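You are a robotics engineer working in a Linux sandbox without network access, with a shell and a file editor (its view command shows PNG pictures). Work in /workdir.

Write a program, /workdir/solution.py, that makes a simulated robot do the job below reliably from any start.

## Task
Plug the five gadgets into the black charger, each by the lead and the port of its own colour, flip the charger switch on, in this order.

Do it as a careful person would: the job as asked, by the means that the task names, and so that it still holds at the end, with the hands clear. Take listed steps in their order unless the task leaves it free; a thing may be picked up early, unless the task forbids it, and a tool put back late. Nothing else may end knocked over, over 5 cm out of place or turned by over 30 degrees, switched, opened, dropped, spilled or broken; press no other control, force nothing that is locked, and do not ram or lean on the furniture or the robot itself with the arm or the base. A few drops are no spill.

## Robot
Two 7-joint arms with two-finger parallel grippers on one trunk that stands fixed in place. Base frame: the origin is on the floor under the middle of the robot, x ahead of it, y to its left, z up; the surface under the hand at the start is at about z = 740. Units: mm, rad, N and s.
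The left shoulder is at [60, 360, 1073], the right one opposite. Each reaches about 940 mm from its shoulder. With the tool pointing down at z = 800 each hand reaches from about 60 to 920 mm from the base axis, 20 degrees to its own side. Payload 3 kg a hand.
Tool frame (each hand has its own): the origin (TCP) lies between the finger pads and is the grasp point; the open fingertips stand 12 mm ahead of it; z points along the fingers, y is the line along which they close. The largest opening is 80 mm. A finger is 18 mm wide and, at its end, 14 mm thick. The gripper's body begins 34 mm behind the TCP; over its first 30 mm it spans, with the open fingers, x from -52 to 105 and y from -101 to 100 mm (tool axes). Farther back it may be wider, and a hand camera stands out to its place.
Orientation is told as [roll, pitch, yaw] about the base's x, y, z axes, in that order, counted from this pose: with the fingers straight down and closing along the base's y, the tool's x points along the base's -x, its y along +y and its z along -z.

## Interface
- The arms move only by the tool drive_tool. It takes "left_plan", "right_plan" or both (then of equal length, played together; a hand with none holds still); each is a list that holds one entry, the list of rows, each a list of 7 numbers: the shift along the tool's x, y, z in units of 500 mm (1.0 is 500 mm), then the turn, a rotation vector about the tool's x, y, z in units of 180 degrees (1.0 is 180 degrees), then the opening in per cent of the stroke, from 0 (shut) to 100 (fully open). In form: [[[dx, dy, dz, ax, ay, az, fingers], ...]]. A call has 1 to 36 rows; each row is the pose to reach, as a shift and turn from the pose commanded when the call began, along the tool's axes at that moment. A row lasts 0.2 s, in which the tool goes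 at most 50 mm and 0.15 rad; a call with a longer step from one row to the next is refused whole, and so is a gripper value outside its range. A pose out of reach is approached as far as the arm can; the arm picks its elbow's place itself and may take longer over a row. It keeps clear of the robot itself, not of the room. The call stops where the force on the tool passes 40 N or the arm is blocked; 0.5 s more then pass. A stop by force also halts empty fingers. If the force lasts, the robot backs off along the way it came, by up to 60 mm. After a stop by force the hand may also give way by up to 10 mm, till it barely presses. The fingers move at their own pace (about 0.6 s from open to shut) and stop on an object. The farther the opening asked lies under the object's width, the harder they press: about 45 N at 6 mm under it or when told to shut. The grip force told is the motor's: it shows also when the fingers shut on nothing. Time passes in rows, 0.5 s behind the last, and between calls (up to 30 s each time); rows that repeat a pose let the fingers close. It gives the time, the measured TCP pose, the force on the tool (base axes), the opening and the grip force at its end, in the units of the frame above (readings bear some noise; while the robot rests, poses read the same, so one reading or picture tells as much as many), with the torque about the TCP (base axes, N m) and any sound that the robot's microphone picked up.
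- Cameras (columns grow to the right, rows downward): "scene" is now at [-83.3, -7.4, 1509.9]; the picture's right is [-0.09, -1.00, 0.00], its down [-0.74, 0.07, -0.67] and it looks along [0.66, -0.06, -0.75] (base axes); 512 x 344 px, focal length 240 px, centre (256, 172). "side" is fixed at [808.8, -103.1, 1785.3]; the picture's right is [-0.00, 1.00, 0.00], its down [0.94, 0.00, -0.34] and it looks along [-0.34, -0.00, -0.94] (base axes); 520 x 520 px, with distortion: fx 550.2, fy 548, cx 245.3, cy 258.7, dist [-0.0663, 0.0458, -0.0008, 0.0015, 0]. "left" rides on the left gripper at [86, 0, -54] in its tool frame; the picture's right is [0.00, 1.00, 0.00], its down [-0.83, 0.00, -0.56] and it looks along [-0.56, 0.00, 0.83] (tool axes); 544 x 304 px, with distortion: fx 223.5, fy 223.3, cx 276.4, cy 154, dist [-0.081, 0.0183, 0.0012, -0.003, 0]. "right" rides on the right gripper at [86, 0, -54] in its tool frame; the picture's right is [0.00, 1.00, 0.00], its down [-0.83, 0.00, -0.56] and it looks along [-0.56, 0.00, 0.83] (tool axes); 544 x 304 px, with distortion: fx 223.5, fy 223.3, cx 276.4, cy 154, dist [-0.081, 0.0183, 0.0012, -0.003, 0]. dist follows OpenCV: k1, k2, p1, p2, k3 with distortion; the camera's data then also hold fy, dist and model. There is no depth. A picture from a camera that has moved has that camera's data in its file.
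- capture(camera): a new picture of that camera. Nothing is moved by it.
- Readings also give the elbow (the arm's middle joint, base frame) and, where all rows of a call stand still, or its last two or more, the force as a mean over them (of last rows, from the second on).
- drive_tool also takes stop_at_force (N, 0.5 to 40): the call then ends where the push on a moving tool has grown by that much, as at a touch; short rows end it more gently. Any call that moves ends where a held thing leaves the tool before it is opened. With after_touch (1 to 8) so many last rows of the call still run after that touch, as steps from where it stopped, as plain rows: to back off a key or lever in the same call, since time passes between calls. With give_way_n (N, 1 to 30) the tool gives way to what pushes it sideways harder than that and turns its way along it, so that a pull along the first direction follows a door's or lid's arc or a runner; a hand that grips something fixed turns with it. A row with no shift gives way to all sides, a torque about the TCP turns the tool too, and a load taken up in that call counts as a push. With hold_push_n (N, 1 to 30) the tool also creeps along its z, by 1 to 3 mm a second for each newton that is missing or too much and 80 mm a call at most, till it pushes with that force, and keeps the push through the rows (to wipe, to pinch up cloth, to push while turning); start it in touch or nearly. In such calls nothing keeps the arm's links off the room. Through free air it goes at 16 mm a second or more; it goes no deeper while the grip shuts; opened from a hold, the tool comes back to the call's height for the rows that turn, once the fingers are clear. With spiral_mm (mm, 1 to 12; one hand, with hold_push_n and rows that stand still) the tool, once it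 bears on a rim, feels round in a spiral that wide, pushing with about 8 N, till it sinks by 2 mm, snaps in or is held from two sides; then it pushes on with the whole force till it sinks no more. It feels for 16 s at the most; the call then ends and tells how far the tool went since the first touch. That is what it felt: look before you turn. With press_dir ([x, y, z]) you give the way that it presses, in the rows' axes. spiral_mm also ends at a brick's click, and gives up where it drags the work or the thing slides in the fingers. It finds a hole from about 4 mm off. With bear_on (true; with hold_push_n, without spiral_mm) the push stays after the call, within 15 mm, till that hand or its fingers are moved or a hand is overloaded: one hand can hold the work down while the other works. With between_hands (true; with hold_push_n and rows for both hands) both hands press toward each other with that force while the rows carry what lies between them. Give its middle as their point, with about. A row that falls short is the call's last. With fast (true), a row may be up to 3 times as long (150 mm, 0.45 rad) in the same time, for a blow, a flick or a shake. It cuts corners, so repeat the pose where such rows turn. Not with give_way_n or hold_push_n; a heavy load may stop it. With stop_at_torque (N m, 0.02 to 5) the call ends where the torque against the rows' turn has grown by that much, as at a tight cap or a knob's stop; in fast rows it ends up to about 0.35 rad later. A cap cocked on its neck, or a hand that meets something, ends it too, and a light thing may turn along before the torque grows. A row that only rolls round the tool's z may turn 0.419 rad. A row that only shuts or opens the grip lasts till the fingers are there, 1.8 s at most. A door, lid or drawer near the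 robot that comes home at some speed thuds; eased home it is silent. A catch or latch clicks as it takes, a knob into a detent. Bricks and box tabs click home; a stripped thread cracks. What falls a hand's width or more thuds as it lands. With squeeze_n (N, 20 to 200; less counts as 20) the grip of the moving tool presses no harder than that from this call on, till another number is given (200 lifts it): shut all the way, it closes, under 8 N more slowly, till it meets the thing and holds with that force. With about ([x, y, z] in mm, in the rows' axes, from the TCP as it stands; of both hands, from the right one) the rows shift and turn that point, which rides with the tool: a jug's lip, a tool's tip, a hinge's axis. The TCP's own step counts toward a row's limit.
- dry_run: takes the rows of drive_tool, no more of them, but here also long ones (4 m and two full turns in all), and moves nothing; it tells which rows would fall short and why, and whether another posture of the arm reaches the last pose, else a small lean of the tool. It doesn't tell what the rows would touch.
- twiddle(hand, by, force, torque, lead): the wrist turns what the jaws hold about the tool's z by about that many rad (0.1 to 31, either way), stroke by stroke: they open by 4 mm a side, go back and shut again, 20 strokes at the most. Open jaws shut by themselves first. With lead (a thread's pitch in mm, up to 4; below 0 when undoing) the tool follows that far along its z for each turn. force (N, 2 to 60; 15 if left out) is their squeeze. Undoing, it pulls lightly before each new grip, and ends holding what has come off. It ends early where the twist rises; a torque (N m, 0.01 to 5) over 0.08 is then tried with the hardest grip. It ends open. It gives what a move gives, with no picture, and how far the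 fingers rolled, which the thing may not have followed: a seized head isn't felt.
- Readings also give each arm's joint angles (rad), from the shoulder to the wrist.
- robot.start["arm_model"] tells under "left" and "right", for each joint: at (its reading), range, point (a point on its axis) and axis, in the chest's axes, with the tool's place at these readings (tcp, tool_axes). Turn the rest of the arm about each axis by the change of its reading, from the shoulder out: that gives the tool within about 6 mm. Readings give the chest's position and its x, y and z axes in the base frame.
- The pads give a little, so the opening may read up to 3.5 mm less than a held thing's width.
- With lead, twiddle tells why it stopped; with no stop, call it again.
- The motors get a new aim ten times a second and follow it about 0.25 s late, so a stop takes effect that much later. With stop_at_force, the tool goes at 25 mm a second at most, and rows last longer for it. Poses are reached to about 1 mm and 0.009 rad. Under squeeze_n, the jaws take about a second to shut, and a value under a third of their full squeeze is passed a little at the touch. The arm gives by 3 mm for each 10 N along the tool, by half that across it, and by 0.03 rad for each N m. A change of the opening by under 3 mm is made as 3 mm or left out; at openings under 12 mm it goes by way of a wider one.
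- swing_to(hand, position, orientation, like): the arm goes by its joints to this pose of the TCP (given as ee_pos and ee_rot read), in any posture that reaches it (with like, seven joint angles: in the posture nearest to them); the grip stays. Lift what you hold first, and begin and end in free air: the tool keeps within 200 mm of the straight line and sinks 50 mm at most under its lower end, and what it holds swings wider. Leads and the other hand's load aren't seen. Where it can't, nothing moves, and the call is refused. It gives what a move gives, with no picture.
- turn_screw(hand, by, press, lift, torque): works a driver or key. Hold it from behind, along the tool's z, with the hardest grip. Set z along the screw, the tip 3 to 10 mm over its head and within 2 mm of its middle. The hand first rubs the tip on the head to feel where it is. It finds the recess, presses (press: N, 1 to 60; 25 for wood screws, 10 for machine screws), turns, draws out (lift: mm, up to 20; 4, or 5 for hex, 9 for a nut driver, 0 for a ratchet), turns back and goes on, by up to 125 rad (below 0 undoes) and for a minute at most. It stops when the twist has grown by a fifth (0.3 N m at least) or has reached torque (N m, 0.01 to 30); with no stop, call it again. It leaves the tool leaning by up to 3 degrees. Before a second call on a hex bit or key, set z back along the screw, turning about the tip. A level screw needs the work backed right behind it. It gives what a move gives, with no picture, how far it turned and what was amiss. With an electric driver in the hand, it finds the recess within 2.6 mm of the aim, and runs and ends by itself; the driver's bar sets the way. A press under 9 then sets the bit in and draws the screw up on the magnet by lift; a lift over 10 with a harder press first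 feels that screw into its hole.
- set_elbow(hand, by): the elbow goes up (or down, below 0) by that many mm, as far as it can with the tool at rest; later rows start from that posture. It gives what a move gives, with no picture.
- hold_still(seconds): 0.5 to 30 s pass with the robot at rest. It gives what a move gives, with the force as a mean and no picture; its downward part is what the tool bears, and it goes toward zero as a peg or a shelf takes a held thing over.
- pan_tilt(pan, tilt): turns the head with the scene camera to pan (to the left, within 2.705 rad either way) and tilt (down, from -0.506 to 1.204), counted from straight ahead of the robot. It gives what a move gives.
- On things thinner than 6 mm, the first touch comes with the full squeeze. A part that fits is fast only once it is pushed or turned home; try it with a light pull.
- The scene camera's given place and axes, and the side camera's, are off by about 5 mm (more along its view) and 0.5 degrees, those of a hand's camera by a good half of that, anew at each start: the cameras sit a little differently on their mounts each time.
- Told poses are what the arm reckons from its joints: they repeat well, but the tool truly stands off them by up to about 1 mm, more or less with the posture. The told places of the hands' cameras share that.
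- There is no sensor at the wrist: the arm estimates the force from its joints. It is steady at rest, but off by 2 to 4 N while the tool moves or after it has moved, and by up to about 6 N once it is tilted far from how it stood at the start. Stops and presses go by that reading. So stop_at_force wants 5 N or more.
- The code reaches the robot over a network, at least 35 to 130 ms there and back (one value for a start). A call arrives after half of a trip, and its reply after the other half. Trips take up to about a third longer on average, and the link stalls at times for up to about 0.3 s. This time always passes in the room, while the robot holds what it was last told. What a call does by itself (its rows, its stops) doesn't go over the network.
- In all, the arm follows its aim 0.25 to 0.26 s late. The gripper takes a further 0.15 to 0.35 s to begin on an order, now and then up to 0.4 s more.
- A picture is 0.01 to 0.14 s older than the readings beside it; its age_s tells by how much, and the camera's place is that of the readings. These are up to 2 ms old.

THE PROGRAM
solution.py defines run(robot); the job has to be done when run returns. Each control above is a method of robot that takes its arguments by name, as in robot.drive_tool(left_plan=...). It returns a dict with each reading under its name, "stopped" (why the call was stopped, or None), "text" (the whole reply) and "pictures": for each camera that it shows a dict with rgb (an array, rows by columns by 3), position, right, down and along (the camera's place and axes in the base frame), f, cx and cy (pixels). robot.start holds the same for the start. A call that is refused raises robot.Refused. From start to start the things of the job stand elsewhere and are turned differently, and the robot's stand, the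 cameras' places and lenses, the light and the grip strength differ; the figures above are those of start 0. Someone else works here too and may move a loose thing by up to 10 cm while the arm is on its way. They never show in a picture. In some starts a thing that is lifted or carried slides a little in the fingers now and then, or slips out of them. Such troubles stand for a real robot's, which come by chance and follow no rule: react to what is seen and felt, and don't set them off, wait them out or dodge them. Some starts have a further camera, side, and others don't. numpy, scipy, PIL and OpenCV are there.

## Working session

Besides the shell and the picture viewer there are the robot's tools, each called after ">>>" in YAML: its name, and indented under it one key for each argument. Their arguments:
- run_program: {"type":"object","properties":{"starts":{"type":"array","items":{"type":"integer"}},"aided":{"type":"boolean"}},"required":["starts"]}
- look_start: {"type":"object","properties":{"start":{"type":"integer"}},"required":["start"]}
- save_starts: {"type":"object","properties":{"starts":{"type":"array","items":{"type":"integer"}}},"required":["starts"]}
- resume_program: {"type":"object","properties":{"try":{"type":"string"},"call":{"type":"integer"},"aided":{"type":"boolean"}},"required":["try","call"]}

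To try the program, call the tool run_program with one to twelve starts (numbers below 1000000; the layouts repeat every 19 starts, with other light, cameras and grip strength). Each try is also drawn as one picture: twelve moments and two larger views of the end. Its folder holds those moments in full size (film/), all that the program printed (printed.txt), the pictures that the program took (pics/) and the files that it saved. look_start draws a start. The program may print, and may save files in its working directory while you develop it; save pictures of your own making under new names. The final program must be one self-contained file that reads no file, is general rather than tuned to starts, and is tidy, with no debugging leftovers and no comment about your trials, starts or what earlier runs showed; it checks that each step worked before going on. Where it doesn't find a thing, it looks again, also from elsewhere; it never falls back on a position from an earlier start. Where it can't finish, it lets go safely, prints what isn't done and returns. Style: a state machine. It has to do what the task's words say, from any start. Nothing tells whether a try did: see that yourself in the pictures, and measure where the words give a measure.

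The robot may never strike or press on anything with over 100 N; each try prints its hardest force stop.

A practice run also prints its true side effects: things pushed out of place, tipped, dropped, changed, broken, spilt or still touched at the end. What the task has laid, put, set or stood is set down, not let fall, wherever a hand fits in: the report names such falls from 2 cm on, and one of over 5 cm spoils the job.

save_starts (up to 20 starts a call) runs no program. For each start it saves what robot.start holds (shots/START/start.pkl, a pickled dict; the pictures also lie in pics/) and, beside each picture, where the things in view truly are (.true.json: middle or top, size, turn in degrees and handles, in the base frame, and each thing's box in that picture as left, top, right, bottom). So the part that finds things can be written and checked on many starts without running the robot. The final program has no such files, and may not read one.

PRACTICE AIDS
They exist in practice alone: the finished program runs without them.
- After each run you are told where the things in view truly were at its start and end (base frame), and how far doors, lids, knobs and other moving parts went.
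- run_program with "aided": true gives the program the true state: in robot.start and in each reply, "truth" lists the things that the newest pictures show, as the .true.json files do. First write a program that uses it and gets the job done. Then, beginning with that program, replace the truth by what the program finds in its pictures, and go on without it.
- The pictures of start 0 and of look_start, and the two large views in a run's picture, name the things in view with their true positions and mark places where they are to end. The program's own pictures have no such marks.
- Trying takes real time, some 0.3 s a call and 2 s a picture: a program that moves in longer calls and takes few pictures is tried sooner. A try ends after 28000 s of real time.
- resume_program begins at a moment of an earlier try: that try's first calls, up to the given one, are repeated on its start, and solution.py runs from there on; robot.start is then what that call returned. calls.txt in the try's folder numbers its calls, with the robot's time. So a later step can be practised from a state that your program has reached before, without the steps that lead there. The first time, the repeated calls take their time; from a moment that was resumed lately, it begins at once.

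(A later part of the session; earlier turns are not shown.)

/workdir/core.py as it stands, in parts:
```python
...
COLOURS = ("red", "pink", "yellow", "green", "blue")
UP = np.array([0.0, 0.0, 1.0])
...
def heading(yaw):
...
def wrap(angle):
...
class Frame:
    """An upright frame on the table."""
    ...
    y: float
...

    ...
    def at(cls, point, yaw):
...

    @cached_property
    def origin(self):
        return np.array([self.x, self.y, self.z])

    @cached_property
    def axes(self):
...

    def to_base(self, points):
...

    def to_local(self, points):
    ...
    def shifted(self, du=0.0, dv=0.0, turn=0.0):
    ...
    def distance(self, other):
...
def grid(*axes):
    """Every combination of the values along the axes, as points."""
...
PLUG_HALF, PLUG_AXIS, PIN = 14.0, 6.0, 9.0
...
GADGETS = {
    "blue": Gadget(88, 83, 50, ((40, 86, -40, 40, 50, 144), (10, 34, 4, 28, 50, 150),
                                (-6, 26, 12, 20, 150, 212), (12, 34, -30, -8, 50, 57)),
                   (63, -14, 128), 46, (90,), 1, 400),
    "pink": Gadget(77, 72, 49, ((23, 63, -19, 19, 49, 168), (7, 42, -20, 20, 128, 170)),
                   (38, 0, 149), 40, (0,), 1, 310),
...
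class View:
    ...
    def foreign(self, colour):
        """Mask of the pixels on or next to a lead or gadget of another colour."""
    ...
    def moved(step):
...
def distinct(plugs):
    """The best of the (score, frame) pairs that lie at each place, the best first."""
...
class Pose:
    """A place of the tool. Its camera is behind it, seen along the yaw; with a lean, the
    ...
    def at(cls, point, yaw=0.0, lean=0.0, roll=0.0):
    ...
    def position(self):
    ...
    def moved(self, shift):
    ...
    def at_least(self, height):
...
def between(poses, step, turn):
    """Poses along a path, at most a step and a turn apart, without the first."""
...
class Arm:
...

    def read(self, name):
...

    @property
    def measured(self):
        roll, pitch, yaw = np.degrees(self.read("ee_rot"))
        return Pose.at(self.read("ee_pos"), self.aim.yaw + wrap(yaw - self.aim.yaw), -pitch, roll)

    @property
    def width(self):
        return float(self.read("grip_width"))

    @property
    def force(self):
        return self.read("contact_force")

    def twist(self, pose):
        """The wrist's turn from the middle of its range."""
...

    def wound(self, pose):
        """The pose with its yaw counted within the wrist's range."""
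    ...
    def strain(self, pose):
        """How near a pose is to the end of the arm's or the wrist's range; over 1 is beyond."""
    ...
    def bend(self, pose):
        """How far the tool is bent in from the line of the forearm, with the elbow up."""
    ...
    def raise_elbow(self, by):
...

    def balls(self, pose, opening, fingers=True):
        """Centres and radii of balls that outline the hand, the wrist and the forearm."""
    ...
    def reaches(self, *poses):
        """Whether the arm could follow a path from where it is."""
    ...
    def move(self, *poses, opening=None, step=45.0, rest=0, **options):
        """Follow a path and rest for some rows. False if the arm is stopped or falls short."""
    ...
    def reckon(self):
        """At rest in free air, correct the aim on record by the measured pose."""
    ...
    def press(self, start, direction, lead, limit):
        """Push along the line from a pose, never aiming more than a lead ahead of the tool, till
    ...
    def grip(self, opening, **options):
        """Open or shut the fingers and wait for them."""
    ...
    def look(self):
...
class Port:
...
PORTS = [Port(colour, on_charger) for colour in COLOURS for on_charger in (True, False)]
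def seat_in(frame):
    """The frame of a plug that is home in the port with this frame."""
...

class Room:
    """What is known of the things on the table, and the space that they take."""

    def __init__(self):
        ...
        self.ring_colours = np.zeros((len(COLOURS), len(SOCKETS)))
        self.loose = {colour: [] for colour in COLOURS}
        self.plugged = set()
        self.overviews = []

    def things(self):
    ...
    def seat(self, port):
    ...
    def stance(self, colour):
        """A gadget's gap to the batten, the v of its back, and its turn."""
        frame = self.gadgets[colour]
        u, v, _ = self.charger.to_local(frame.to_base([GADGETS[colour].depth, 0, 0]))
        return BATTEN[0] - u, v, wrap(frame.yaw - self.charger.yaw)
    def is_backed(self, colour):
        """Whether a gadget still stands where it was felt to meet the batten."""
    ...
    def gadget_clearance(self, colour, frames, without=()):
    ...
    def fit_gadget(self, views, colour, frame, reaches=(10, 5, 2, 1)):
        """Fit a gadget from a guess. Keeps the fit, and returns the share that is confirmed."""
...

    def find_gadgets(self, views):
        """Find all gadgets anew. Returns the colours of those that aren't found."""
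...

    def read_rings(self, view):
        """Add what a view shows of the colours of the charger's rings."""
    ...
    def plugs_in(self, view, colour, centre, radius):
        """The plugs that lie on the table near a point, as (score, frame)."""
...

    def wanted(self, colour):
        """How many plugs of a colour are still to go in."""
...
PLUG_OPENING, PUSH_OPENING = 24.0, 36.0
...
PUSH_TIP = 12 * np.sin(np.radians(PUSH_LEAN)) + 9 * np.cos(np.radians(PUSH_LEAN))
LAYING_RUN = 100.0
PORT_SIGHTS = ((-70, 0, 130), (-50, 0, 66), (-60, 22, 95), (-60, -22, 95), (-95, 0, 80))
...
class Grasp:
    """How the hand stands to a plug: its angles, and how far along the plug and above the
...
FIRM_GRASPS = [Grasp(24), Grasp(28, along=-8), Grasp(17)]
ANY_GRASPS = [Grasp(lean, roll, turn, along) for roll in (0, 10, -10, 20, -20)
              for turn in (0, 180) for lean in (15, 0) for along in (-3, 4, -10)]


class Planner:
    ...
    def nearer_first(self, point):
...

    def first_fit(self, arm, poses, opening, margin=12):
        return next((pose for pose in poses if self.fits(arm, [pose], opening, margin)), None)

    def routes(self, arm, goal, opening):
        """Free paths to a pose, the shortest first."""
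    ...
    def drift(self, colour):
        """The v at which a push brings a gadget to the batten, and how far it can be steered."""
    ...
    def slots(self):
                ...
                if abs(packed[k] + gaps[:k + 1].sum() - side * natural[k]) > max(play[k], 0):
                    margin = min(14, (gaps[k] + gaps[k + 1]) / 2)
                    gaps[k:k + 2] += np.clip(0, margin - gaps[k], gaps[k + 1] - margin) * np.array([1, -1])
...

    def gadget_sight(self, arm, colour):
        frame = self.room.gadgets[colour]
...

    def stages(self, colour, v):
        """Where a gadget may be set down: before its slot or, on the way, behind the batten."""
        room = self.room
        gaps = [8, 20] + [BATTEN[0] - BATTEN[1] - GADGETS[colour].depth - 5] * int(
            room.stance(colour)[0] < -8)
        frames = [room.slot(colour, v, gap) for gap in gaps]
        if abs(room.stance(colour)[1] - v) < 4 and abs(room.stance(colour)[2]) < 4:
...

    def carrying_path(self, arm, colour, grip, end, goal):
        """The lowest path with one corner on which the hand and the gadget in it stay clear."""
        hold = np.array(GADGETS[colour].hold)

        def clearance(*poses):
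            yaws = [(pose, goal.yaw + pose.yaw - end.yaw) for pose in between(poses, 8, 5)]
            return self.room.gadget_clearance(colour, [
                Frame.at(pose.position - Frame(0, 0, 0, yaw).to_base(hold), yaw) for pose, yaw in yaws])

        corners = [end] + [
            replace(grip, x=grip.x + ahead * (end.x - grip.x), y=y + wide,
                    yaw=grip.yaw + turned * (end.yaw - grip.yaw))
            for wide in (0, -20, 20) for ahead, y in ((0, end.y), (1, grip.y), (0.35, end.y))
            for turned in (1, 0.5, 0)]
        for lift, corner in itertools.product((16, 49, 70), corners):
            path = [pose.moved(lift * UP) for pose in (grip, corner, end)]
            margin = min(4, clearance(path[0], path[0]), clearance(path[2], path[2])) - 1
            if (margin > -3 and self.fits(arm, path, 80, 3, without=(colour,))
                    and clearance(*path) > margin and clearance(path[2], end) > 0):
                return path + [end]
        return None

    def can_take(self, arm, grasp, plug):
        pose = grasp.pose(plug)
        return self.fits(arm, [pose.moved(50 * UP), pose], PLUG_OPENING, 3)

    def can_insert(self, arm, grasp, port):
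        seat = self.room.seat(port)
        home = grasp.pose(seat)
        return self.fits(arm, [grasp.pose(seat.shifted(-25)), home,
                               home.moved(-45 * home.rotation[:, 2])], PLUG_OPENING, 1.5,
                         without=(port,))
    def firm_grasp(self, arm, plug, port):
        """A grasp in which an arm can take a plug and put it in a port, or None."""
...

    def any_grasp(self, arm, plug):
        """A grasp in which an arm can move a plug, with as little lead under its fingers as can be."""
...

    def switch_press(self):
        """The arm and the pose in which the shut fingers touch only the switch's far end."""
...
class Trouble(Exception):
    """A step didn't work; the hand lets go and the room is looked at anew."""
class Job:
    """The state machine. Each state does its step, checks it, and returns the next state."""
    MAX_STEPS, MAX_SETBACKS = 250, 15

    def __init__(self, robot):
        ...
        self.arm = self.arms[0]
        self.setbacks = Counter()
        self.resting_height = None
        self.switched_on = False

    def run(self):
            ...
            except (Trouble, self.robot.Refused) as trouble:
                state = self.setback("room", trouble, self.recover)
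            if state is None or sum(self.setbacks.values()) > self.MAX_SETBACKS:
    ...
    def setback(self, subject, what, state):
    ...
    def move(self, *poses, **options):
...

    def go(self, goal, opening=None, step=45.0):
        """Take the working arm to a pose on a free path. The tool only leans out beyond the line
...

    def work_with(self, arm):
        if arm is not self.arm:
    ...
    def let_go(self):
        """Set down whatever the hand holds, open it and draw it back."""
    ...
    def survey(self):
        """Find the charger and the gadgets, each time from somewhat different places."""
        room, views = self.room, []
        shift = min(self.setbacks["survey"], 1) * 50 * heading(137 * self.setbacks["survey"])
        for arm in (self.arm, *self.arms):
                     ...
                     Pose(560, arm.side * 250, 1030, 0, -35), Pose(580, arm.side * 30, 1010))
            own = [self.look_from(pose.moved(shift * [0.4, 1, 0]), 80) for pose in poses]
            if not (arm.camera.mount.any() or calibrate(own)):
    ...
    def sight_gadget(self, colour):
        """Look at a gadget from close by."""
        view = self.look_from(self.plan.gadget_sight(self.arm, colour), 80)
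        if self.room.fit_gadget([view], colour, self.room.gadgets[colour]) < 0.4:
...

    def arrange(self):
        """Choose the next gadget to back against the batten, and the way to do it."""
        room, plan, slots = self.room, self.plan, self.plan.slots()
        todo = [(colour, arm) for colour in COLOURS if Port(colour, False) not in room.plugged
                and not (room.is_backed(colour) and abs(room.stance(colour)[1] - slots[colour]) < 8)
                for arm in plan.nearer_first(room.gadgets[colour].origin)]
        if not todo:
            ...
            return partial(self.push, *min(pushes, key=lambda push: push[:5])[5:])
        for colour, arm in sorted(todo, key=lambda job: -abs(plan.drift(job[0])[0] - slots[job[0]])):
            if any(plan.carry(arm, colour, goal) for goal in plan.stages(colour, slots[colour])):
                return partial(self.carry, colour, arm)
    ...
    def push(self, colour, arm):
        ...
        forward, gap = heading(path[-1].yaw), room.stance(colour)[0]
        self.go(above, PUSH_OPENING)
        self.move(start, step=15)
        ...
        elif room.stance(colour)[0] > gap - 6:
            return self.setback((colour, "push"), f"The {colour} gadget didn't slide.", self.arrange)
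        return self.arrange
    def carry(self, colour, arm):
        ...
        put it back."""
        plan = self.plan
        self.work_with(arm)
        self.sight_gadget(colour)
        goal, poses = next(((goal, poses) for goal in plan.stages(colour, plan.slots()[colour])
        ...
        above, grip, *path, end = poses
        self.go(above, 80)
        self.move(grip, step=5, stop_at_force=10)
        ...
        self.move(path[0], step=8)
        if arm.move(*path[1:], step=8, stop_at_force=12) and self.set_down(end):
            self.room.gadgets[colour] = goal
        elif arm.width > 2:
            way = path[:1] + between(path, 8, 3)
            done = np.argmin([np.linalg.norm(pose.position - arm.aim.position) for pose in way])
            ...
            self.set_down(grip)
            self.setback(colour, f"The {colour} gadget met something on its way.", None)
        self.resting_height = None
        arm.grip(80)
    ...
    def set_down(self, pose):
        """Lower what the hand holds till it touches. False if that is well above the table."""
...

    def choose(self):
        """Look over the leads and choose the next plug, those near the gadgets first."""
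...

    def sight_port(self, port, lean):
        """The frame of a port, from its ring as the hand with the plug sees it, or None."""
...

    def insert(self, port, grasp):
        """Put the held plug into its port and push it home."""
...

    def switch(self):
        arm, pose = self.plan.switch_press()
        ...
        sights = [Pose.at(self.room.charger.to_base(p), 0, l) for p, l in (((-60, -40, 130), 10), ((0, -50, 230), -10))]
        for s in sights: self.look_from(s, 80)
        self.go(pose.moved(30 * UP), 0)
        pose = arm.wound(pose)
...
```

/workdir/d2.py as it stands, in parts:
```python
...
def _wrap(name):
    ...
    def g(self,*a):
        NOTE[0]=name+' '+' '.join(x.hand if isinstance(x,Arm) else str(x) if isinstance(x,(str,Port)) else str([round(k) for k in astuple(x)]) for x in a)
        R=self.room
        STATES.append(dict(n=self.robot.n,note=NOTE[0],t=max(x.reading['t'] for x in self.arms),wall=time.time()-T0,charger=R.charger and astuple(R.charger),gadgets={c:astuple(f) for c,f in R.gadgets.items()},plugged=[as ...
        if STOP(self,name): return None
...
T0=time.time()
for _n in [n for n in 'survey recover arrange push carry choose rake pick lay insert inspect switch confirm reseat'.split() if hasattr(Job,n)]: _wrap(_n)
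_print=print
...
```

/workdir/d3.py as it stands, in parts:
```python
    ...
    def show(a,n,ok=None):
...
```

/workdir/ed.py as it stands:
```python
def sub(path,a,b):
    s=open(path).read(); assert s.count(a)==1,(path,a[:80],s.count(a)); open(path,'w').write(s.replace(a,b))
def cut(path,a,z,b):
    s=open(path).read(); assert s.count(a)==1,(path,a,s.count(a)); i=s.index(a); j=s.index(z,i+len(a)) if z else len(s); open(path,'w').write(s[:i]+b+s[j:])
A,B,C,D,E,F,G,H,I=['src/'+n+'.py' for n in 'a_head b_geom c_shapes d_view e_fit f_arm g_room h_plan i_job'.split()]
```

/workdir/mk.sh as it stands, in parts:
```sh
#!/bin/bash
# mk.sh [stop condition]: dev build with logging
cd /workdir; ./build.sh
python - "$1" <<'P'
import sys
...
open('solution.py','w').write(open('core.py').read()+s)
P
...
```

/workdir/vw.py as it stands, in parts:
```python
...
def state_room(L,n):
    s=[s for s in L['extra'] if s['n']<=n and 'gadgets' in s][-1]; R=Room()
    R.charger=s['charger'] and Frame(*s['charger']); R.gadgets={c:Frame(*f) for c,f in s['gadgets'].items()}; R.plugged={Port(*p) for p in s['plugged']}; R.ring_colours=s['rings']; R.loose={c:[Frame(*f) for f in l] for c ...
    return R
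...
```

View /workdir/v/a.png

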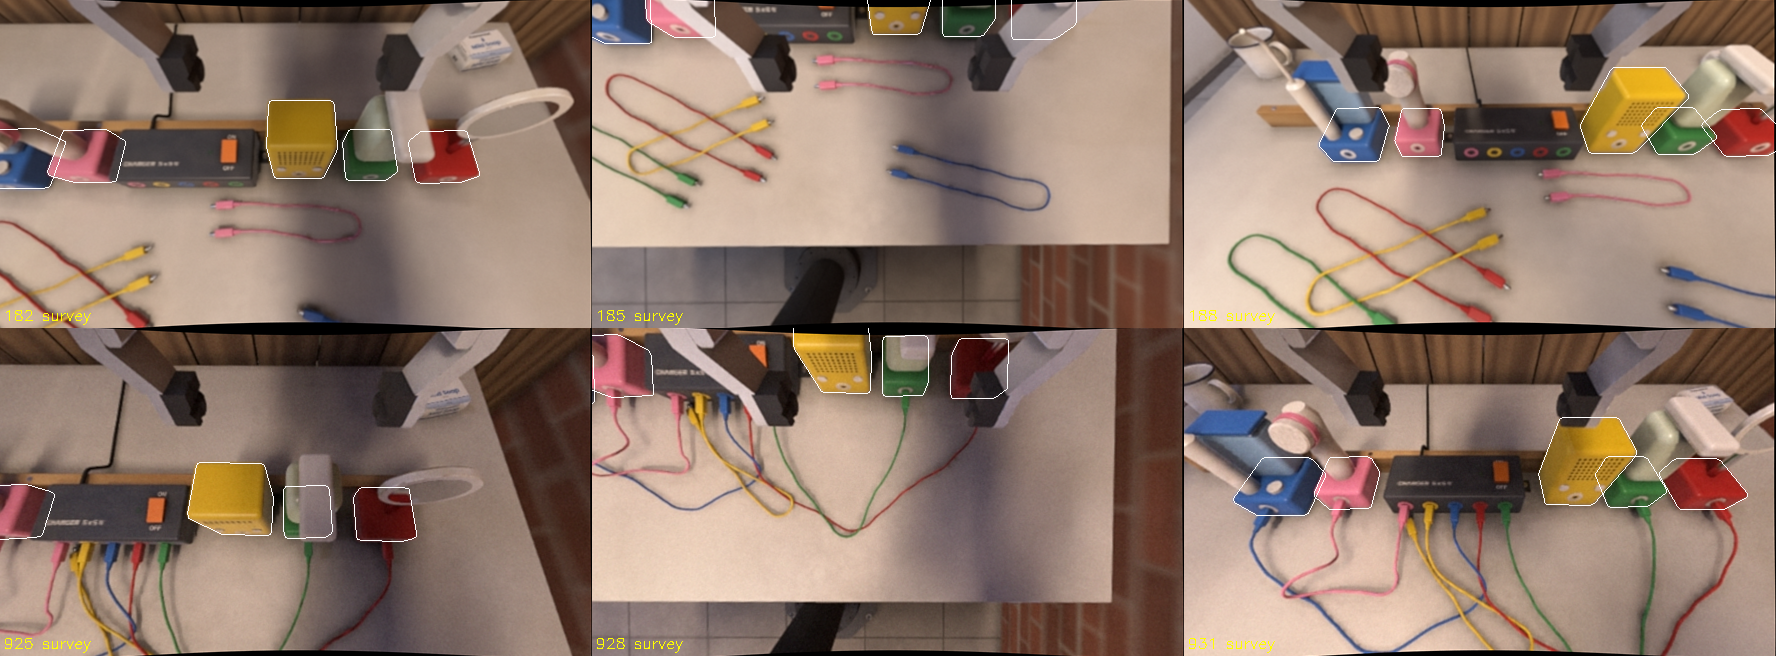

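```bash
cd /workdir; cp -r src src_v14; cat > e1.py <<'E'
from ed import *
# ---------------- arm
sub(F,'''716.0

''','''716.0
PLAIN_POSTURE = [0.0, 0.3, 0.0, 1.8, 0.0, 1.1, 0.0]

''')
sub(F,'''    def balls(self''','''    @property
    def contorted(self):
        return np.abs(self.read("joint angles")[[0, 2, 4]]).max() > 0.9

    def swing_to(self, pose):
        """Go to a pose by the joints, ending in the plain posture."""
        self.reading = self.robot.swing_to(
            hand=self.hand, position=pose.position.tolist(), like=PLAIN_POSTURE,
            orientation=np.radians([pose.roll, -pose.lean, pose.yaw]).tolist())
        self.aim = pose
        self.reckon()

    def balls(self''')
# ---------------- room
sub(G,'''class Room:
''','''class Chart:
    """A map of the leads on the table, as they were last seen from above."""
    CELL = 1.5

    def __init__(self, table):
        self.points = grid(np.arange(300, 840, self.CELL), np.arange(-660, 660, self.CELL),
                           [table + 3])[:, :, 0]
        self.leads = {colour: np.zeros(self.points.shape[:2], np.float32) for colour in COLOURS}
        self.update([], [])

    def update(self, views, screens):
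        """Take each place from the view that shows it most steeply."""
        least = np.full(self.points.shape[:2], 1.4)
        for view, screen in zip(views, screens):
            sight = view.origin - self.points
            slant = np.linalg.norm(sight[..., :2], axis=2) / sight[..., 2]
            seen = (slant < least) & (view.sample(~screen, self.points) > 0.9)
            least[seen] = slant[seen]
            for colour, lead in self.leads.items():
                lead[seen] = view.sample(view.paint[colour], self.points)[seen]
        self.cords = np.max(list(self.leads.values()), axis=0)
        self.bulk = self.thick(self.cords)

    @staticmethod
    def thick(layer):
        """What is left of a layer without its single cords."""
        return cv2.morphologyEx(layer, cv2.MORPH_OPEN,
                                cv2.getStructuringElement(cv2.MORPH_ELLIPSE, (7, 7)))

    def sample(self, layer, points):
        cells = ((points - self.points[0, 0])[..., :2] / self.CELL).round().astype(int)
        return layer[tuple(np.moveaxis(cells.clip(0, np.subtract(layer.shape, 1)), -1, 0))]

    def clutter(self, colour, points):
        """How much of the leads lies around points; the given colour counts less."""
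        layer = cv2.GaussianBlur(self.cords - 0.75 * self.leads[colour], (0, 0), 21 / self.CELL)
        return self.sample(layer, points)


class Room:
''')
sub(G,'''        self.loose = {colour: [] for colour in COLOURS}
        self.plugged = set()
        self.overviews = []
''','''        self.plugged = set()
        self.chart = Chart(self.table)
''')
cut(G,'    def find_gadgets(self','    def read_rings','''    def still_there(self, views, colour):
        """Whether a gadget stands where it was. If it has only shifted, its frame follows."""
        known = self.gadgets[colour]
        confirmed = self.fit_gadget(views, colour, known, (8, 4, 2))
        fit = self.gadgets[colour]
        if confirmed < 0.5 or (fit.distance(known) < 6 and abs(wrap(fit.yaw - known.yaw)) < 5):
            self.gadgets[colour] = known
        return confirmed >= 0.5

    def find_gadgets(self, views):
        """Find the gadgets that aren't where they were. Returns those that aren't found."""
        lost = [colour for colour in COLOURS
                if not (colour in self.gadgets and self.still_there(views, colour))]
        places = grid(np.arange(350, 1080, 6), np.arange(-700, 700, 6), [self.table])[:, :, 0]
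        for colour in lost:
            votes, looks = 0, 1
            for view, height in itertools.product(views, (12, 40)):
                paint = cv2.morphologyEx(view.paint[colour], cv2.MORPH_OPEN, np.ones((4, 4)))
                votes = votes + view.sample(paint * view.clear, places + height * UP)
                looks = looks + view.sample(view.clear, places + height * UP)
            middle = places.reshape(-1, 3)[np.argmax(cv2.blur(votes / looks, (9, 9)))]
            self.gadgets[colour] = Frame.at(middle, 0).shifted(-GADGETS[colour].depth / 2)
        return [colour for colour in lost if self.search_gadget(views, colour) < 0.35]

    def search_gadget(self, views, colour):
        """Fit a gadget from guesses around its rough place, and keep the best."""
        rough, half, fits = self.gadgets[colour], GADGETS[colour].depth / 2, []
        for du, dv in ((0, 0), (18, 0), (-18, 0), (0, 18), (0, -18)):
            for turn in (-28, 0, 28):
                self.fit_gadget(views, colour, rough.shifted(half + du, dv, turn).shifted(-half),
                                (14, 8, 4))
                fits.append((self.fit_gadget(views, colour, self.gadgets[colour], (3, 1.5)),
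                             self.gadgets[colour]))
            confirmed, self.gadgets[colour] = max(fits, key=lambda fit: fit[0])
            if confirmed > 0.55:
                break
        return confirmed

''')
cut(G,'    def wanted(self',None,'''    def chart_leads(self, views):
        self.chart.update(views, [self.screen(view) for view in views])

    def loose_plugs(self, views, colour):
        """The frames of as many plugs on the table as are still to go in, if they show."""
        middle = np.array([550, 0, self.table])
        plugs = distinct([plug for view in views for plug in self.plugs_in(view, colour, middle, 650)])
        return [frame for _, frame in plugs[:2 - len(self.anchors(colour))]]

    def anchors(self, colour):
        """The frames of the ports in which a lead is plugged."""
        return [self.frame(port) for port in self.plugged if port.colour == colour]

    def shows_plug(self, views, port):
        """Whether a plug stands out of a port in all the views that show the place."""
        points = self.seat(port).to_base(grid(np.arange(-20, -1, 2), (-2.5, 0, 2.5), [PLUG_AXIS]))
        shares = []
        for view in views:
            shown = view.sample(view.clear & ~view.foreign(port.colour), points) > 0.9
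            if shown.mean() > 0.4:
                shares.append(view.sample(view.paint[port.colour], points)[shown].mean())
        return bool(shares) and min(shares) > 0.6
''')
# ---------------- planner
sub(H,'LAYING_RUN = 100.0','LAYING_RUN, CORD = 80.0, 4.0')
sub(H,'''    @cached_property
    def landing(self):
        """Points beside the plug that the fingers sweep as they shut."""
        return grid(self.along + np.arange(-11, 12, 2), np.r_[-28:-9:2, 10:29:2], [3])[:, :, 0]
''','''    def ground(self, near):
        """Points beside the plug, from this far off its middle out to the fingers' backs."""
        across = np.arange(near, PLUG_OPENING / 2 + 15, 1.5)
        return grid(self.along + np.arange(-10, 11, 2), np.r_[-across, across], [3]).reshape(-1, 3)
''')
sub(H,'''for along in (-3, 4, -10)]
''','''for along in (-3, 4, -10)]
CORD_GRASPS = [Grasp(lean, 0, turn, 0, 0.3) for lean in (0, 15) for turn in (0, 180)]
''')
cut(H,'    def first_fit(','    def routes','''    def fitting(self, arm, poses, opening, margin=12):
        return [pose for pose in poses if self.fits(arm, [pose], opening, margin)]

''')
sub(H,'margin = min(14, (gaps[k]','margin = min(28, (gaps[k]')
cut(H,'    def gadget_sight(','    def stages','''    def gadget_sights(self, arm, colour):
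        frame = self.room.gadgets[colour]
        return self.fitting(arm, [
            Pose.at(Frame.at(frame.origin, yaw).to_base(point), yaw, lean)
            for yaw in (frame.yaw, 0) for point, lean in (
                ((-85, 0, 150), 0), ((-70, 0, 200), -5), ((-60, 0, 260), -15), ((-150, 0, 260), 0))], 80)

''')
cut(H,'    def carrying_path(','    def can_take','''    def carrying_path(self, arm, colour, grip, end, goal):
        """A path with one corner on which the hand and the gadget in it stay clear: the lowest
        with ample room, or else with the most."""
        def clearance(*poses):
            return self.room.gadget_clearance(colour, [
                self.held(colour, pose, goal.yaw - end.yaw) for pose in between(poses, 8, 5)])

        corners = [end] + [
            replace(grip, x=grip.x + ahead * (end.x - grip.x), y=y + wide,
                    yaw=grip.yaw + turned * (end.yaw - grip.yaw))
            for wide in (0, -20, 20) for ahead, y in ((0, end.y), (1, grip.y), (0.35, end.y))
            for turned in (1, 0.5, 0)]
        options = []
        for lift, corner in itertools.product((16, 49, 70), corners):
            path = [pose.moved(lift * UP) for pose in (grip, corner, end)]
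            at_ends = min(clearance(path[0], path[0]), clearance(path[2], path[2]))
            if at_ends > -2 and clearance(path[2], end) > 0:
                room = clearance(*path)
                if room > min(4, at_ends) - 1 and self.fits(arm, path, 80, 3, without=(colour,)):
                    options.append((room, path + [end]))
                    if room > min(14, at_ends) - 1:
                        break
        return max(options, key=lambda option: option[0])[1] if options else None

    @staticmethod
    def held(colour, pose, turn):
        """The frame of a gadget in the hand, which it is turned from by this much."""
        yaw = pose.yaw + turn
        return Frame.at(pose.position - Frame(0, 0, 0, yaw).to_base(GADGETS[colour].hold), yaw)

''')
cut(H,'    def any_grasp(','    def switch_press','''    def loose_grasps(self, arm, plug):
        """Grasps in which an arm can move a plug, with no other plug under its fingers; those
        with the least cord there first. The fingers shut above any cord."""
        chart, options = self.room.chart, []
        for grasp in ANY_GRASPS:
            if chart.sample(chart.bulk, plug.to_base(grasp.ground(13))).mean() < 0.03:
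                cords = chart.sample(chart.cords, plug.to_base(grasp.ground(10))).mean()
                turn = arm.twist(grasp.pose(plug)) - arm.twist(Pose(0, 0, 0, grasp.turn))
                options.append((200 * cords + abs(grasp.roll) + 0.2 * grasp.turn
                                + 0.5 * max(abs(turn) - 180, 0),
                                replace(grasp, lift=CORD + 0.3) if cords > 0.02 else grasp))
        return (grasp for _, grasp in sorted(options, key=lambda option: option[0])
                if self.can_take(arm, grasp, plug))

    def lies_free(self, plug):
        """Whether no lead lies across a plug or where the fingers have to go."""
        chart = self.room.chart

        def covered(points):
            return np.sum(chart.sample(chart.cords, plug.to_base(points)) > 0.5) > 2

        return not (covered(FIRM_GRASPS[0].ground(10.5)) or all(
            covered(grid(np.arange(-20, 27, 1.5), (10.5 * side, 12 * side), [3])) for side in (-1, 1)))

    def plug_sights(self, arm, plug):
        yaws = sorted((plug.yaw, plug.yaw + 180, 0), key=lambda yaw: abs(
            arm.twist(Pose(0, 0, 0, yaw))) > 135)
        return self.fitting(arm, [
            Pose.at(plug.origin + ahead * heading(yaw) + height * UP, yaw, lean)
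            for ahead, height, lean in ((45, 80, -5), (45, 130, -10), (70, 250, -25))
            for yaw in yaws], PLUG_OPENING, 8)

    def open_places(self, port, point):
        """Places on the table for a port's plug, and a cost for the leads that lie there and for
        the way from a point."""
        room = self.room
        places = room.charger.to_base(
            grid(np.arange(-300, -79, 15), np.arange(-360, 331, 15), [0]).reshape(-1, 3))
        places = places[places[:, 0] > 390]
        return places, (4000 * room.chart.clutter(port.colour, places)
                        + 0.2 * np.linalg.norm(places - point, axis=1)
                        + 0.1 * np.linalg.norm(places - room.frame(port).origin, axis=1))

    def within_lead(self, colour, frame, spare=20):
        return all(frame.distance(anchor) < GADGETS[colour].lead - spare
                   for anchor in self.room.anchors(colour))

    def resting_place(self, arm, grasp, plug, port):
        """A clear place to lay a plug, from which a hand can put it in its port even if its lead
        turns it somewhat."""
        places, costs = self.open_places(port, plug.origin)
        options = [(cost + 0.3 * abs(wrap(yaw - plug.yaw))
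                    + 0.15 * np.linalg.norm(place - LAYING_RUN * heading(yaw) - plug.origin),
                    Frame.at(place, yaw))
                   for place, cost in zip(places, costs) for yaw in (-55, -30, 0, 30, 55)]
        takers = [taker for taker in self.arms
                  if any(self.can_insert(taker, firm, port) for firm in FIRM_GRASPS)]
        for _, place in sorted(options, key=lambda option: option[0]):
            run, turned = place.shifted(-LAYING_RUN), [place.shifted(turn=turn) for turn in (-25, 25)]
            if (run.x > 350 and self.within_lead(port.colour, place)
                    and self.within_lead(port.colour, run)
                    and any(all(taker.strain(FIRM_GRASPS[1].pose(frame)) < 0.97 for frame in turned)
                            and self.firm_grasp(taker, place, port) for taker in takers)
                    and self.can_take(arm, grasp, place) and self.can_take(arm, grasp, run)):
                return place
        return None

    def hiding_place(self, colour, turn):
        """Where a plug that doesn't show may be: by turns where its lead is nearest to the
        gadgets or the table's edge, and where it is thickest."""
        room, lead = self.room, self.room.chart.leads[colour]
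        points = room.chart.points
        if turn % 2:
            score = cv2.blur(room.chart.thick(lead), (7, 7))
        else:
            score = np.maximum(points[..., 0] - room.charger.x + 50, 360 - points[..., 0])
        shown = (cv2.blur(lead, (3, 3)) > 0.4) & ~self.by_anchor(colour, points, 12)
        return points[shown][np.argmax(score[shown])] if shown.any() else None

    def by_anchor(self, colour, points, width):
        """Which points lie where a plugged lead hangs from its port."""
        near = np.zeros(points.shape[:-1], bool)
        for anchor in self.room.anchors(colour):
            u, v, _ = np.moveaxis(anchor.to_local(points), -1, 0)
            near |= (u > -90) & (np.abs(v) < width)
        return near

    def cord_pinch(self, arms, colour, end):
        """An arm, a grasp, and the frame of a bit of cord near a lead's end that lies alone."""
        chart, options = self.room.chart, []
        points = chart.points[chart.leads[colour] > 0.45][::2]
        points = points[~self.by_anchor(colour, points, 20) & (points[:, 0] > 355)]
        for yaw in range(-90, 90, 15):
            on, beside = (points[:, None] + Frame(0, 0, 0, yaw).to_base(offsets) * [1, 1, 0]
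                          for offsets in (grid(np.arange(-12, 13, 3), [0], [0]).reshape(-1, 3),
                                          CORD_GRASPS[0].ground(7)))
            costs = (np.abs(np.linalg.norm(points - end, axis=1) - 55)
                     - 150 * chart.sample(chart.leads[colour], on).mean(axis=1)
                     + 700 * chart.sample(chart.cords + 2 * chart.bulk, beside).mean(axis=1))
            options += [(cost, Frame(*point[:2], self.room.table, yaw))
                        for cost, point in zip(costs, points)]
        for _, spot in sorted(options, key=lambda option: option[0])[:300]:
            for arm, grasp in itertools.product(arms, CORD_GRASPS):
                if abs(arm.twist(grasp.pose(spot))) < 120 and self.can_take(arm, grasp, spot):
                    return arm, grasp, spot
        return None

    def towing_goal(self, arm, grasp, spot, end, port):
        """Where to take a bit of cord so that the plug trails after it to a clear place."""
        length = max(np.linalg.norm(spot.origin - end), 45)
        places, costs = self.open_places(port, end)
        ways = (places - end) * [1, 1, 0]
        far = np.linalg.norm(ways, axis=1)
        ways /= np.maximum(far, 1)[:, None]
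        for k in np.argsort(costs + 40 * ways[:, 0] + 1000 * (far < 60)):
            goal = Frame.at(places[k] + length * ways[k], spot.yaw)
            if (goal.x > 360 and self.within_lead(port.colour, goal, length + 20)
                    and self.can_take(arm, grasp, goal)):
                return goal
        return None

''')
E
python e1.py; cat > e2.py <<'E'
from ed import *
sub(I,'MAX_STEPS, MAX_SETBACKS = 250, 15','MAX_STEPS, MAX_SETBACKS = 300, 22')
sub(I,'''        self.resting_height = None
        self.switched_on''','''        self.subject = None
        self.resting_height = None
        self.switched_on''')
sub(I,'state = self.setback("room", trouble, self.recover)','state = self.setback(self.subject, trouble, self.recover)')
cut(I,'    def go(self','    def work_with','''    def go(self, *goals, opening=None, step=45.0):
        """Take the working arm on a free path to the first of the poses that it can reach. The
        tool only leans out beyond the line of the forearm with the elbow aside, for then the
        wrist can turn over."""
        arm = self.arm
        if not goals:
            raise Trouble("There is no room for the hand.")
        if arm.bend(goals[0]) < 6 and arm.elbow_aside < 130:
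            arm.raise_elbow(-60)
        for by in (0, -80, 300):
            if by:
                arm.raise_elbow(by)
            for goal in goals:
                for path in self.plan.routes(arm, goal, arm.opening if opening is None else opening):
                    if arm.reaches(*path):
                        self.move(*path, opening=opening, step=step, rest=1)
                        return arm.reckon()
        raise Trouble(f"The {arm.hand} hand has no free path.")

    def look_from(self, *poses, **options):
        self.go(*poses, **options)
        return self.arm.look()

    def park(self):
        """Take the working arm up and out to its side, in the plain posture."""
        arm = self.arm
        pose = Pose(590, arm.side * 500, 1080)
        if np.linalg.norm(arm.aim.position - pose.position) > 10:
            high = [replace(arm.aim, x=arm.aim.x - back).at_least(1070) for back in (0, 70, 140)]
            self.go(pose, *high, opening=80)
        if np.linalg.norm(arm.aim.position - pose.position) > 10 or arm.contorted:
            arm.swing_to(pose)

''')
sub(I,'''        room, views = self.room, []
        shift''','''        room, views, self.subject = self.room, [], "survey"
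        shift''')
sub(I,'own = [self.look_from(pose.moved(shift * [0.4, 1, 0]), 80) for pose in poses]','own = [self.look_from(pose.moved(shift * [0.4, 1, 0]), pose, opening=80) for pose in poses]')
sub(I,'view = self.look_from(self.plan.gadget_sight(self.arm, colour), 80)','view = self.look_from(*self.plan.gadget_sights(self.arm, colour), opening=80)')
sub(I,'''        for colour, arm in sorted(todo, key=lambda job: -abs(plan.drift(job[0])[0] - slots[job[0]])):
''','''        for colour, arm in sorted(todo, key=lambda job: (room.stance(job[0])[0] < -8,
                                                         -abs(plan.drift(job[0])[0] - slots[job[0]]))):
''')
sub(I,'''        room = self.room
        self.work_with(arm)
        self.sight_gadget(colour)
''','''        room, self.subject = self.room, (colour, "push")
        self.work_with(arm)
        self.sight_gadget(colour)
''')
sub(I,'self.go(above, PUSH_OPENING)','self.go(above, opening=PUSH_OPENING)')
sub(I,'return self.setback((colour, "push"), f"The {colour} gadget didn\'t slide.", self.arrange)','return self.setback(self.subject, f"The {colour} gadget didn\'t slide.", self.arrange)')
sub(I,'''        plan = self.plan
        self.work_with(arm)
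        self.sight_gadget''','''        plan, self.subject = self.plan, (colour, "carry")
        self.work_with(arm)
        self.sight_gadget''')
sub(I,'self.go(above, 80)','self.go(above, opening=80)')
sub(I,'''        if arm.move(*path[1:], step=8, stop_at_force=12) and self.set_down(end):
            self.room.gadgets[colour] = goal
        elif arm.width > 2:
''','''        if not (arm.move(*path[1:], step=8, stop_at_force=12) and self.set_down(end)):
            if arm.width < 2:
                raise Trouble(f"The {colour} gadget slipped from the fingers.")
''')
sub(I,'''            self.setback(colour, f"The {colour} gadget met something on its way.", None)
''','''            self.setback(self.subject, f"The {colour} gadget met something on its way.", None)
        self.room.gadgets[colour] = replace(plan.held(colour, arm.aim, goal.yaw - end.yaw),
                                            z=self.room.table)
''')
cut(I,'    def choose(self','    def sight_port','''    def overview(self, again):
        """Pictures of the leads and the gadgets; when looking again, also from elsewhere."""
        face, side, height = self.room.charger.x, self.arm.side, self.room.table + 290
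        poses = [Pose(face - 125, side * y, height, 0, -22) for y in (250, -30)]
        if again:
            shift = 40 * heading(137 * sum(self.setbacks.values()))
            poses = [pose.moved(shift) for pose in (
                Pose(490, side * -90, height, 0, -35), Pose(face - 80, side * 40, height - 30, 0, -8),
                Pose(490, side * 220, height, 0, -35))]
        return [self.look_from(pose, pose.moved([-50, 40 * side, 0]), opening=80) for pose in poses]

    def choose(self):
        """Look over the table and choose the next plug. A lead is finished before the next is
        begun, and those near the gadgets go first."""
        room, plan, self.subject = self.room, self.plan, "leads"
        ports = [port for port in map(self.next_port, COLOURS) if port]
        if not ports:
            return self.inspect
        views = self.overview(again=False)
        if not all(room.still_there(views, colour) for colour in COLOURS
                   if room.in_sight(views, colour)):
            return self.setback("gadgets", "A gadget isn't where it was.", self.survey)
        if self.unbacked():
            return self.arrange
        ports = [port for port in ports if room.anchors(port.colour)] or ports
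        plugs = {port: room.loose_plugs(views, port.colour) for port in ports}
        if not any(plugs.values()) or any(self.setbacks[port.colour] % 2 for port in ports):
            views += self.overview(again=True)
            plugs = {port: room.loose_plugs(views, port.colour) for port in ports}
        room.chart = Chart(room.table)
        room.chart_leads(views)
        options = []
        for port in ports:
            for plug in plugs[port]:
                cost = (40 * self.setbacks[port.colour] - room.charger.to_local(plug.origin)[0]
                        + 45 * (not plan.lies_free(plug)))
                for arm in plan.nearer_first(plug.origin):
                    cost_of_arm = 90 * self.setbacks[port, arm] + 20 * (arm is not self.arm)
                    if plan.firm_grasp(arm, plug, port):
                        options.append((cost + cost_of_arm, port, plug, arm))
                    elif any(plan.can_take(arm, grasp, plug) for grasp in ANY_GRASPS):
                        options.append((cost + cost_of_arm + 60, port, plug, arm))
                options.append((cost + 1000, port, plug, None))
        if not options:
            port = min(ports, key=lambda port: self.setbacks[port.colour])
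            return self.setback(port.colour, f"No {port.colour} plug shows.",
                                partial(self.tow, port, None))
        _, port, plug, arm = min(options, key=lambda option: option[0])
        if arm is None or self.setbacks[port.colour] % 3 == 2:
            return self.setback(port.colour, f"A {port.colour} plug is hard to get at.",
                                partial(self.tow, port, plug))
        return partial(self.pick, port, plug, arm)

    def sight_table(self, frame):
        """Look at a place on the table from close by."""
        view = self.look_from(*self.plan.plug_sights(self.arm, frame), opening=PLUG_OPENING)
        self.room.chart_leads([view])
        return view

    def pinch(self, grasp, frame):
        """Feel for the table and shut the fingers just over it. Returns how much higher than
        expected they came down; if that is on something thick, they stay open."""
        arm = self.arm
        self.go(grasp.pose(frame).moved(50 * UP))
        pose = arm.wound(grasp.pose(frame))
        floor = pose.z - grasp.lift
        self.move(replace(pose, z=floor + 15), step=15)
        arm.move(replace(pose, z=floor - 2.5), step=1.5, rest=2, stop_at_force=10)
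        high = arm.measured.z - floor
        if high < 7.5:
            self.resting_height = floor + (high + 0.7 if high > 2.5 else high + grasp.lift)
            arm.move(replace(pose, z=self.resting_height), step=5)
            arm.grip(0)
        return high

    def tow(self, port, plug):
        """Draw a plug that doesn't show, or that the fingers can't get at, into the open by its
        cord."""
        plan, colour = self.plan, port.colour
        self.subject = colour
        end = plug.origin if plug else plan.hiding_place(colour, self.setbacks[colour])
        pinch = end is not None and plan.cord_pinch(plan.nearer_first(end), colour, end)
        if not pinch:
            return self.choose
        self.work_with(pinch[0])
        self.sight_table(pinch[2])
        arm, grasp, spot = plan.cord_pinch([self.arm], colour, end) or pinch
        goal = plan.towing_goal(arm, grasp, spot, end, port)
        if goal is None:
            return self.choose
        if self.pinch(grasp, spot) < 7.5 and arm.width > 0.5:
            shift = goal.origin - spot.origin
            self.move(arm.aim.moved(12 * UP), step=6)
            arm.move(arm.aim.moved(shift), step=5, stop_at_force=10)
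        self.let_go()
        return self.choose

    def pick(self, port, plug, arm):
        """Take up a plug: for its port if it lies free and this hand gets there, else to lay it
        down where that is so."""
        plan, colour, self.subject = self.plan, port.colour, (port, arm)
        self.work_with(arm)
        found = self.room.plugs_in(self.sight_table(plug), colour, plug.origin, 60)
        if not found:
            return self.setback(colour, f"The {colour} plug isn't where it was.", self.choose)
        plug = min((frame for _, frame in found), key=plug.distance)
        firm = plan.lies_free(plug) and plan.firm_grasp(arm, plug, port)
        grasps = itertools.chain([firm] if firm else [], plan.loose_grasps(arm, plug))
        grasp = next((grasp for grasp in itertools.islice(grasps, 8)
                      if arm.reaches(arm.wound(grasp.pose(plug)))), None)
        if grasp is None:
            return self.setback(colour, f"The fingers have no room at the {colour} plug.",
                                partial(self.tow, port, plug))
        high = self.pinch(grasp, plug)
        if not 8 < arm.width < 13:
            self.let_go()
            return self.setback(colour, f"The fingers didn't get the {colour} plug alone.",
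                                partial(self.tow, port, plug))
        self.move(arm.aim.moved(45 * UP), step=15)
        if grasp is firm and high < 2 and 10 < arm.width < 12:
            return partial(self.insert, port, grasp)
        return partial(self.lay, port, plug, grasp)

    def lay(self, port, plug, grasp):
        """Lay the held plug on a clear place, with its lead trailing behind it."""
        arm, plan = self.arm, self.plan
        place = plan.resting_place(arm, grasp, plug, port)
        if place is None:
            self.let_go()
            return self.setback(port.colour, f"There is no place to lay the {port.colour} plug.",
                                partial(self.tow, port, plug))
        self.go(grasp.pose(place.shifted(-LAYING_RUN)).moved(35 * UP), step=25)
        self.move(arm.wound(grasp.pose(place)).moved(12 * UP), step=15)
        self.let_go()
        self.times_laid[port] += 1
        if self.times_laid[port] % 3 == 0:
            return self.setback(port.colour, f"The {port.colour} plug won't lie free.",
                                partial(self.tow, port, place))
        taker = min(plan.nearer_first(self.room.frame(port).origin), key=lambda taker: (
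            not plan.firm_grasp(taker, place, port), self.setbacks[port, taker]))
        return partial(self.pick, port, place, taker)

''')
sub(I,'self.setbacks = Counter()','self.setbacks, self.times_laid = Counter(), Counter()')
sub(I,'''    def arrange(self):
        """Choose the next gadget to back against the batten, and the way to do it."""
        room, plan, slots = self.room, self.plan, self.plan.slots()
        todo = [(colour, arm) for colour in COLOURS if Port(colour, False) not in room.plugged
                and not (room.is_backed(colour) and abs(room.stance(colour)[1] - slots[colour]) < 8)
                for arm''','''    def unbacked(self):
        """The gadgets without a plug that don't stand in their slots."""
        room, slots = self.room, self.plan.slots()
        return [colour for colour in COLOURS if Port(colour, False) not in room.plugged
                and not (room.is_backed(colour) and abs(room.stance(colour)[1] - slots[colour]) < 8)]

    def arrange(self):
        """Choose the next gadget to back against the batten, and the way to do it."""
        room, plan, slots = self.room, self.plan, self.plan.slots()
        todo = [(colour, arm) for colour in self.unbacked()
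                for arm''')
cut(I,'    def insert(self','    def switch(self','''    def push_home(self, line):
        """Push the held plug ever harder along a line. True once it meets a hard stop in the port."""
        arm, forward, depth = self.arm, heading(line.yaw), -np.inf
        for lead in (3.5, 6, 8.5, 10, 11.5):
            before, depth = depth, arm.press(line, forward, lead, limit=7)
            push = -arm.force @ forward
            stopped = lead > 6 and depth > -3 and (depth < before + 0.3
                                                   or depth > before + 3 and push > 26)
            if stopped or push > 31 or depth >= 7 or lead >= 6 and depth < -7:
                break
        arm.move(line.moved((depth + 0.5) * forward), step=2)
        return stopped

    def insert(self, port, grasp):
        """Put the held plug into its port, push it home, and see that it stays there."""
        arm, room = self.arm, self.room
        frame = self.sight_port(port, grasp.lean)
        if frame is None:
            self.go(grasp.pose(room.frame(port).shifted(-150)).moved(45 * UP), step=25)
            raise Trouble(f"The ring of {port} isn't where it was.")
        forward, side = heading(frame.yaw), heading(frame.yaw + 90)
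        home = arm.wound(grasp.pose(seat_in(frame)))
        for left, up in ((0, 0), (0, 2.5), (0, -2.5), (2.5, 0), (-2.5, 0)):
            line = home.moved(left * side + up * UP)
            self.move(line.moved(-(PIN + 6) * forward), step=10, rest=1)
            arm.reckon()
            self.move(line.moved(-(PIN + 1) * forward), step=2)
            if self.push_home(line):
                break
        else:
            self.move(home.moved(-40 * forward), home.moved(-70 * forward + 20 * UP), step=10)
            return self.setback(port.colour, f"The plug doesn't go into {port}.",
                                partial(self.lay, port, room.frame(port).shifted(-100), grasp))
        self.resting_height = None
        room.plugged.add(port)
        self.let_go()
        self.check_port(port)
        return self.choose

    def check_port(self, port):
        """See whether a plug is in its port, from a second place if need be."""
        frame = self.room.frame(port)
        for v in (25, -25):
            poses = [Pose.at(frame.to_base([u, v, z]), frame.yaw, lean)
                     for u, z, lean in ((-50, 130, 0), (-60, 190, 0), (-80, 130, 15), (-90, 250, 0))]
            view = self.look_from(*self.plan.fitting(self.arm, poses, PLUG_OPENING), opening=PLUG_OPENING)
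            if self.room.shows_plug([view], port):
                return True
        self.room.plugged.discard(port)
        return self.setback(port.colour, f"There is no plug in {port}.", False)

    def inspect(self):
        """See that every plug is still in before the switch is touched."""
        self.subject = "ports"
        for port in sorted(PORTS, key=lambda port: -self.arm.side * self.room.frame(port).y):
            self.work_with(self.plan.nearer_first(self.room.frame(port).origin)[0])
            self.check_port(port)
        return self.switch if len(self.room.plugged) == len(PORTS) else self.choose

''')
sub(I,'for s in sights: self.look_from(s, 80)\n        self.go(pose.moved(30 * UP), 0)','for s in sights: self.look_from(s, opening=80)\n        self.go(pose.moved(30 * UP), opening=0)')
sub(I,'for s in sights: self.look_from(s, 80)','for s in sights: self.look_from(s, opening=80)')
sub(G,'''    def still_there(self''','''    def in_sight(self, views, colour):
        """Whether any of the views has a good part of a gadget's place in sight."""
        frame, gadget = self.gadgets[colour], GADGETS[colour]
        face = frame.to_base(grid([0], np.linspace(-30, 30, 7), np.linspace(5, 40, 5))[0])
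        return any(view.sample(~self.screen(view, frame.origin, (colour,)), face).mean() > 0.8
                   for view in views)

    def still_there(self''')
sub(G,'frame, gadget = self.gadgets[colour], GADGETS[colour]\n        face','frame = self.gadgets[colour]\n        face')
sub('d2.py',",loose={c:[astuple(f) for f in l] for c,l in R.loose.items()}","")
sub('d2.py',"choose rake pick","choose tow pick")
sub('d2.py',"str(x) if isinstance(x,(str,Port))","str(x) if x is None or isinstance(x,(str,Port))")
sub('vw.py',"; R.loose={c:[Frame(*f) for f in l] for c,l in s['loose'].items()}","")
E
python e2.py && ./mk.sh "" && python -m pyflakes core.py; cat t11.py
```

```text
from dev import *
import pickle,sys
class FR:
    def __init__(s,n): s.start=pickle.load(open(f'shots/{n}/start.pkl','rb'))
def mk(s):
    D=pickle.load(open('rooms19.pkl','rb'))[114+s%19]
    R=Room(); R.charger=Frame(*D['charger']); R.gadgets={c:Frame(*f) for c,f in D['gadgets'].items()}; R.ring_colours=D['rings']; R.loose={c:[Frame(*f) for f in D['loose'][c]] for c in COLOURS}
    arms=[Arm(FR(s%19),h) for h in HANDS]; return R,arms,Planner(R,arms)
def arrange(R,arms,P):
    out=[]
    for it in range(18):
        sl=P.slots(); todo=[c for c in COLOURS if not (R.is_backed(c) and abs(R.stance(c)[1]-sl[c])<8)]
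        if not todo: break
        ps=[(p[1]>0,a is not P.nearer_first(R.gadgets[c].origin)[0],p[1]-R.stance(c)[0],c,a,p) for c in todo for a in P.nearer_first(R.gadgets[c].origin) if (p:=P.push(a,c,sl[c]))]
        if ps:
            *_,c,a,(poses,left)=min(ps,key=lambda t:t[:3]); out.append('p'+c[0]+a.hand[0].upper()+(f'{left:.0f}' if left else '')+(f'/{poses[0].lean:.0f}' if poses[0].lean!=40 else ''))
            f=Frame(poses[-1].x,poses[-1].y,740,poses[-1].yaw).shifted(PUSH_TIP); R.gadgets[c]=f
            if not left: R.backed[c]=f
            continue
        todo.sort(key=lambda c:-abs(P.drift(c)[0]-sl[c]))
        m=next(((c,a,p,g) for c in todo for a in P.nearer_first(R.gadgets[c].origin) for g in P.stages(c,sl[c]) if (p:=P.carry(a,c,g))),None)
        if not m: out.append(f'STUCK{todo}'); break
        c,a,p,g=m; out.append(f"C{c[0]}{a.hand[0].upper()}({sl[c]:.0f},y{p[1].yaw:.0f},l{p[1].lean:.0f},z{p[2].z-p[1].z:.0f},s{max(map(a.strain,p)):.3f})"+('' if P.gadget_sight(a,c) else 'nosight')); R.gadgets[c]=g
    return out
if __name__=='__main__':
  for s in (map(int,sys.argv[1:]) if sys.argv[1:] else range(19)):
    R,arms,P=mk(s); t=time.time(); out=arrange(R,arms,P)
    print(s,round(time.time()-t,1),' '.join(out),[round(R.stance(c)[1]) for c in ('blue','pink','yellow','green','red')],
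      [str(p) for p in PORTS if not any(P.can_insert(a,g,p) for a in arms for g in FIRM_GRASPS)],flush=True)
python3.13: No module named pyflakes
```

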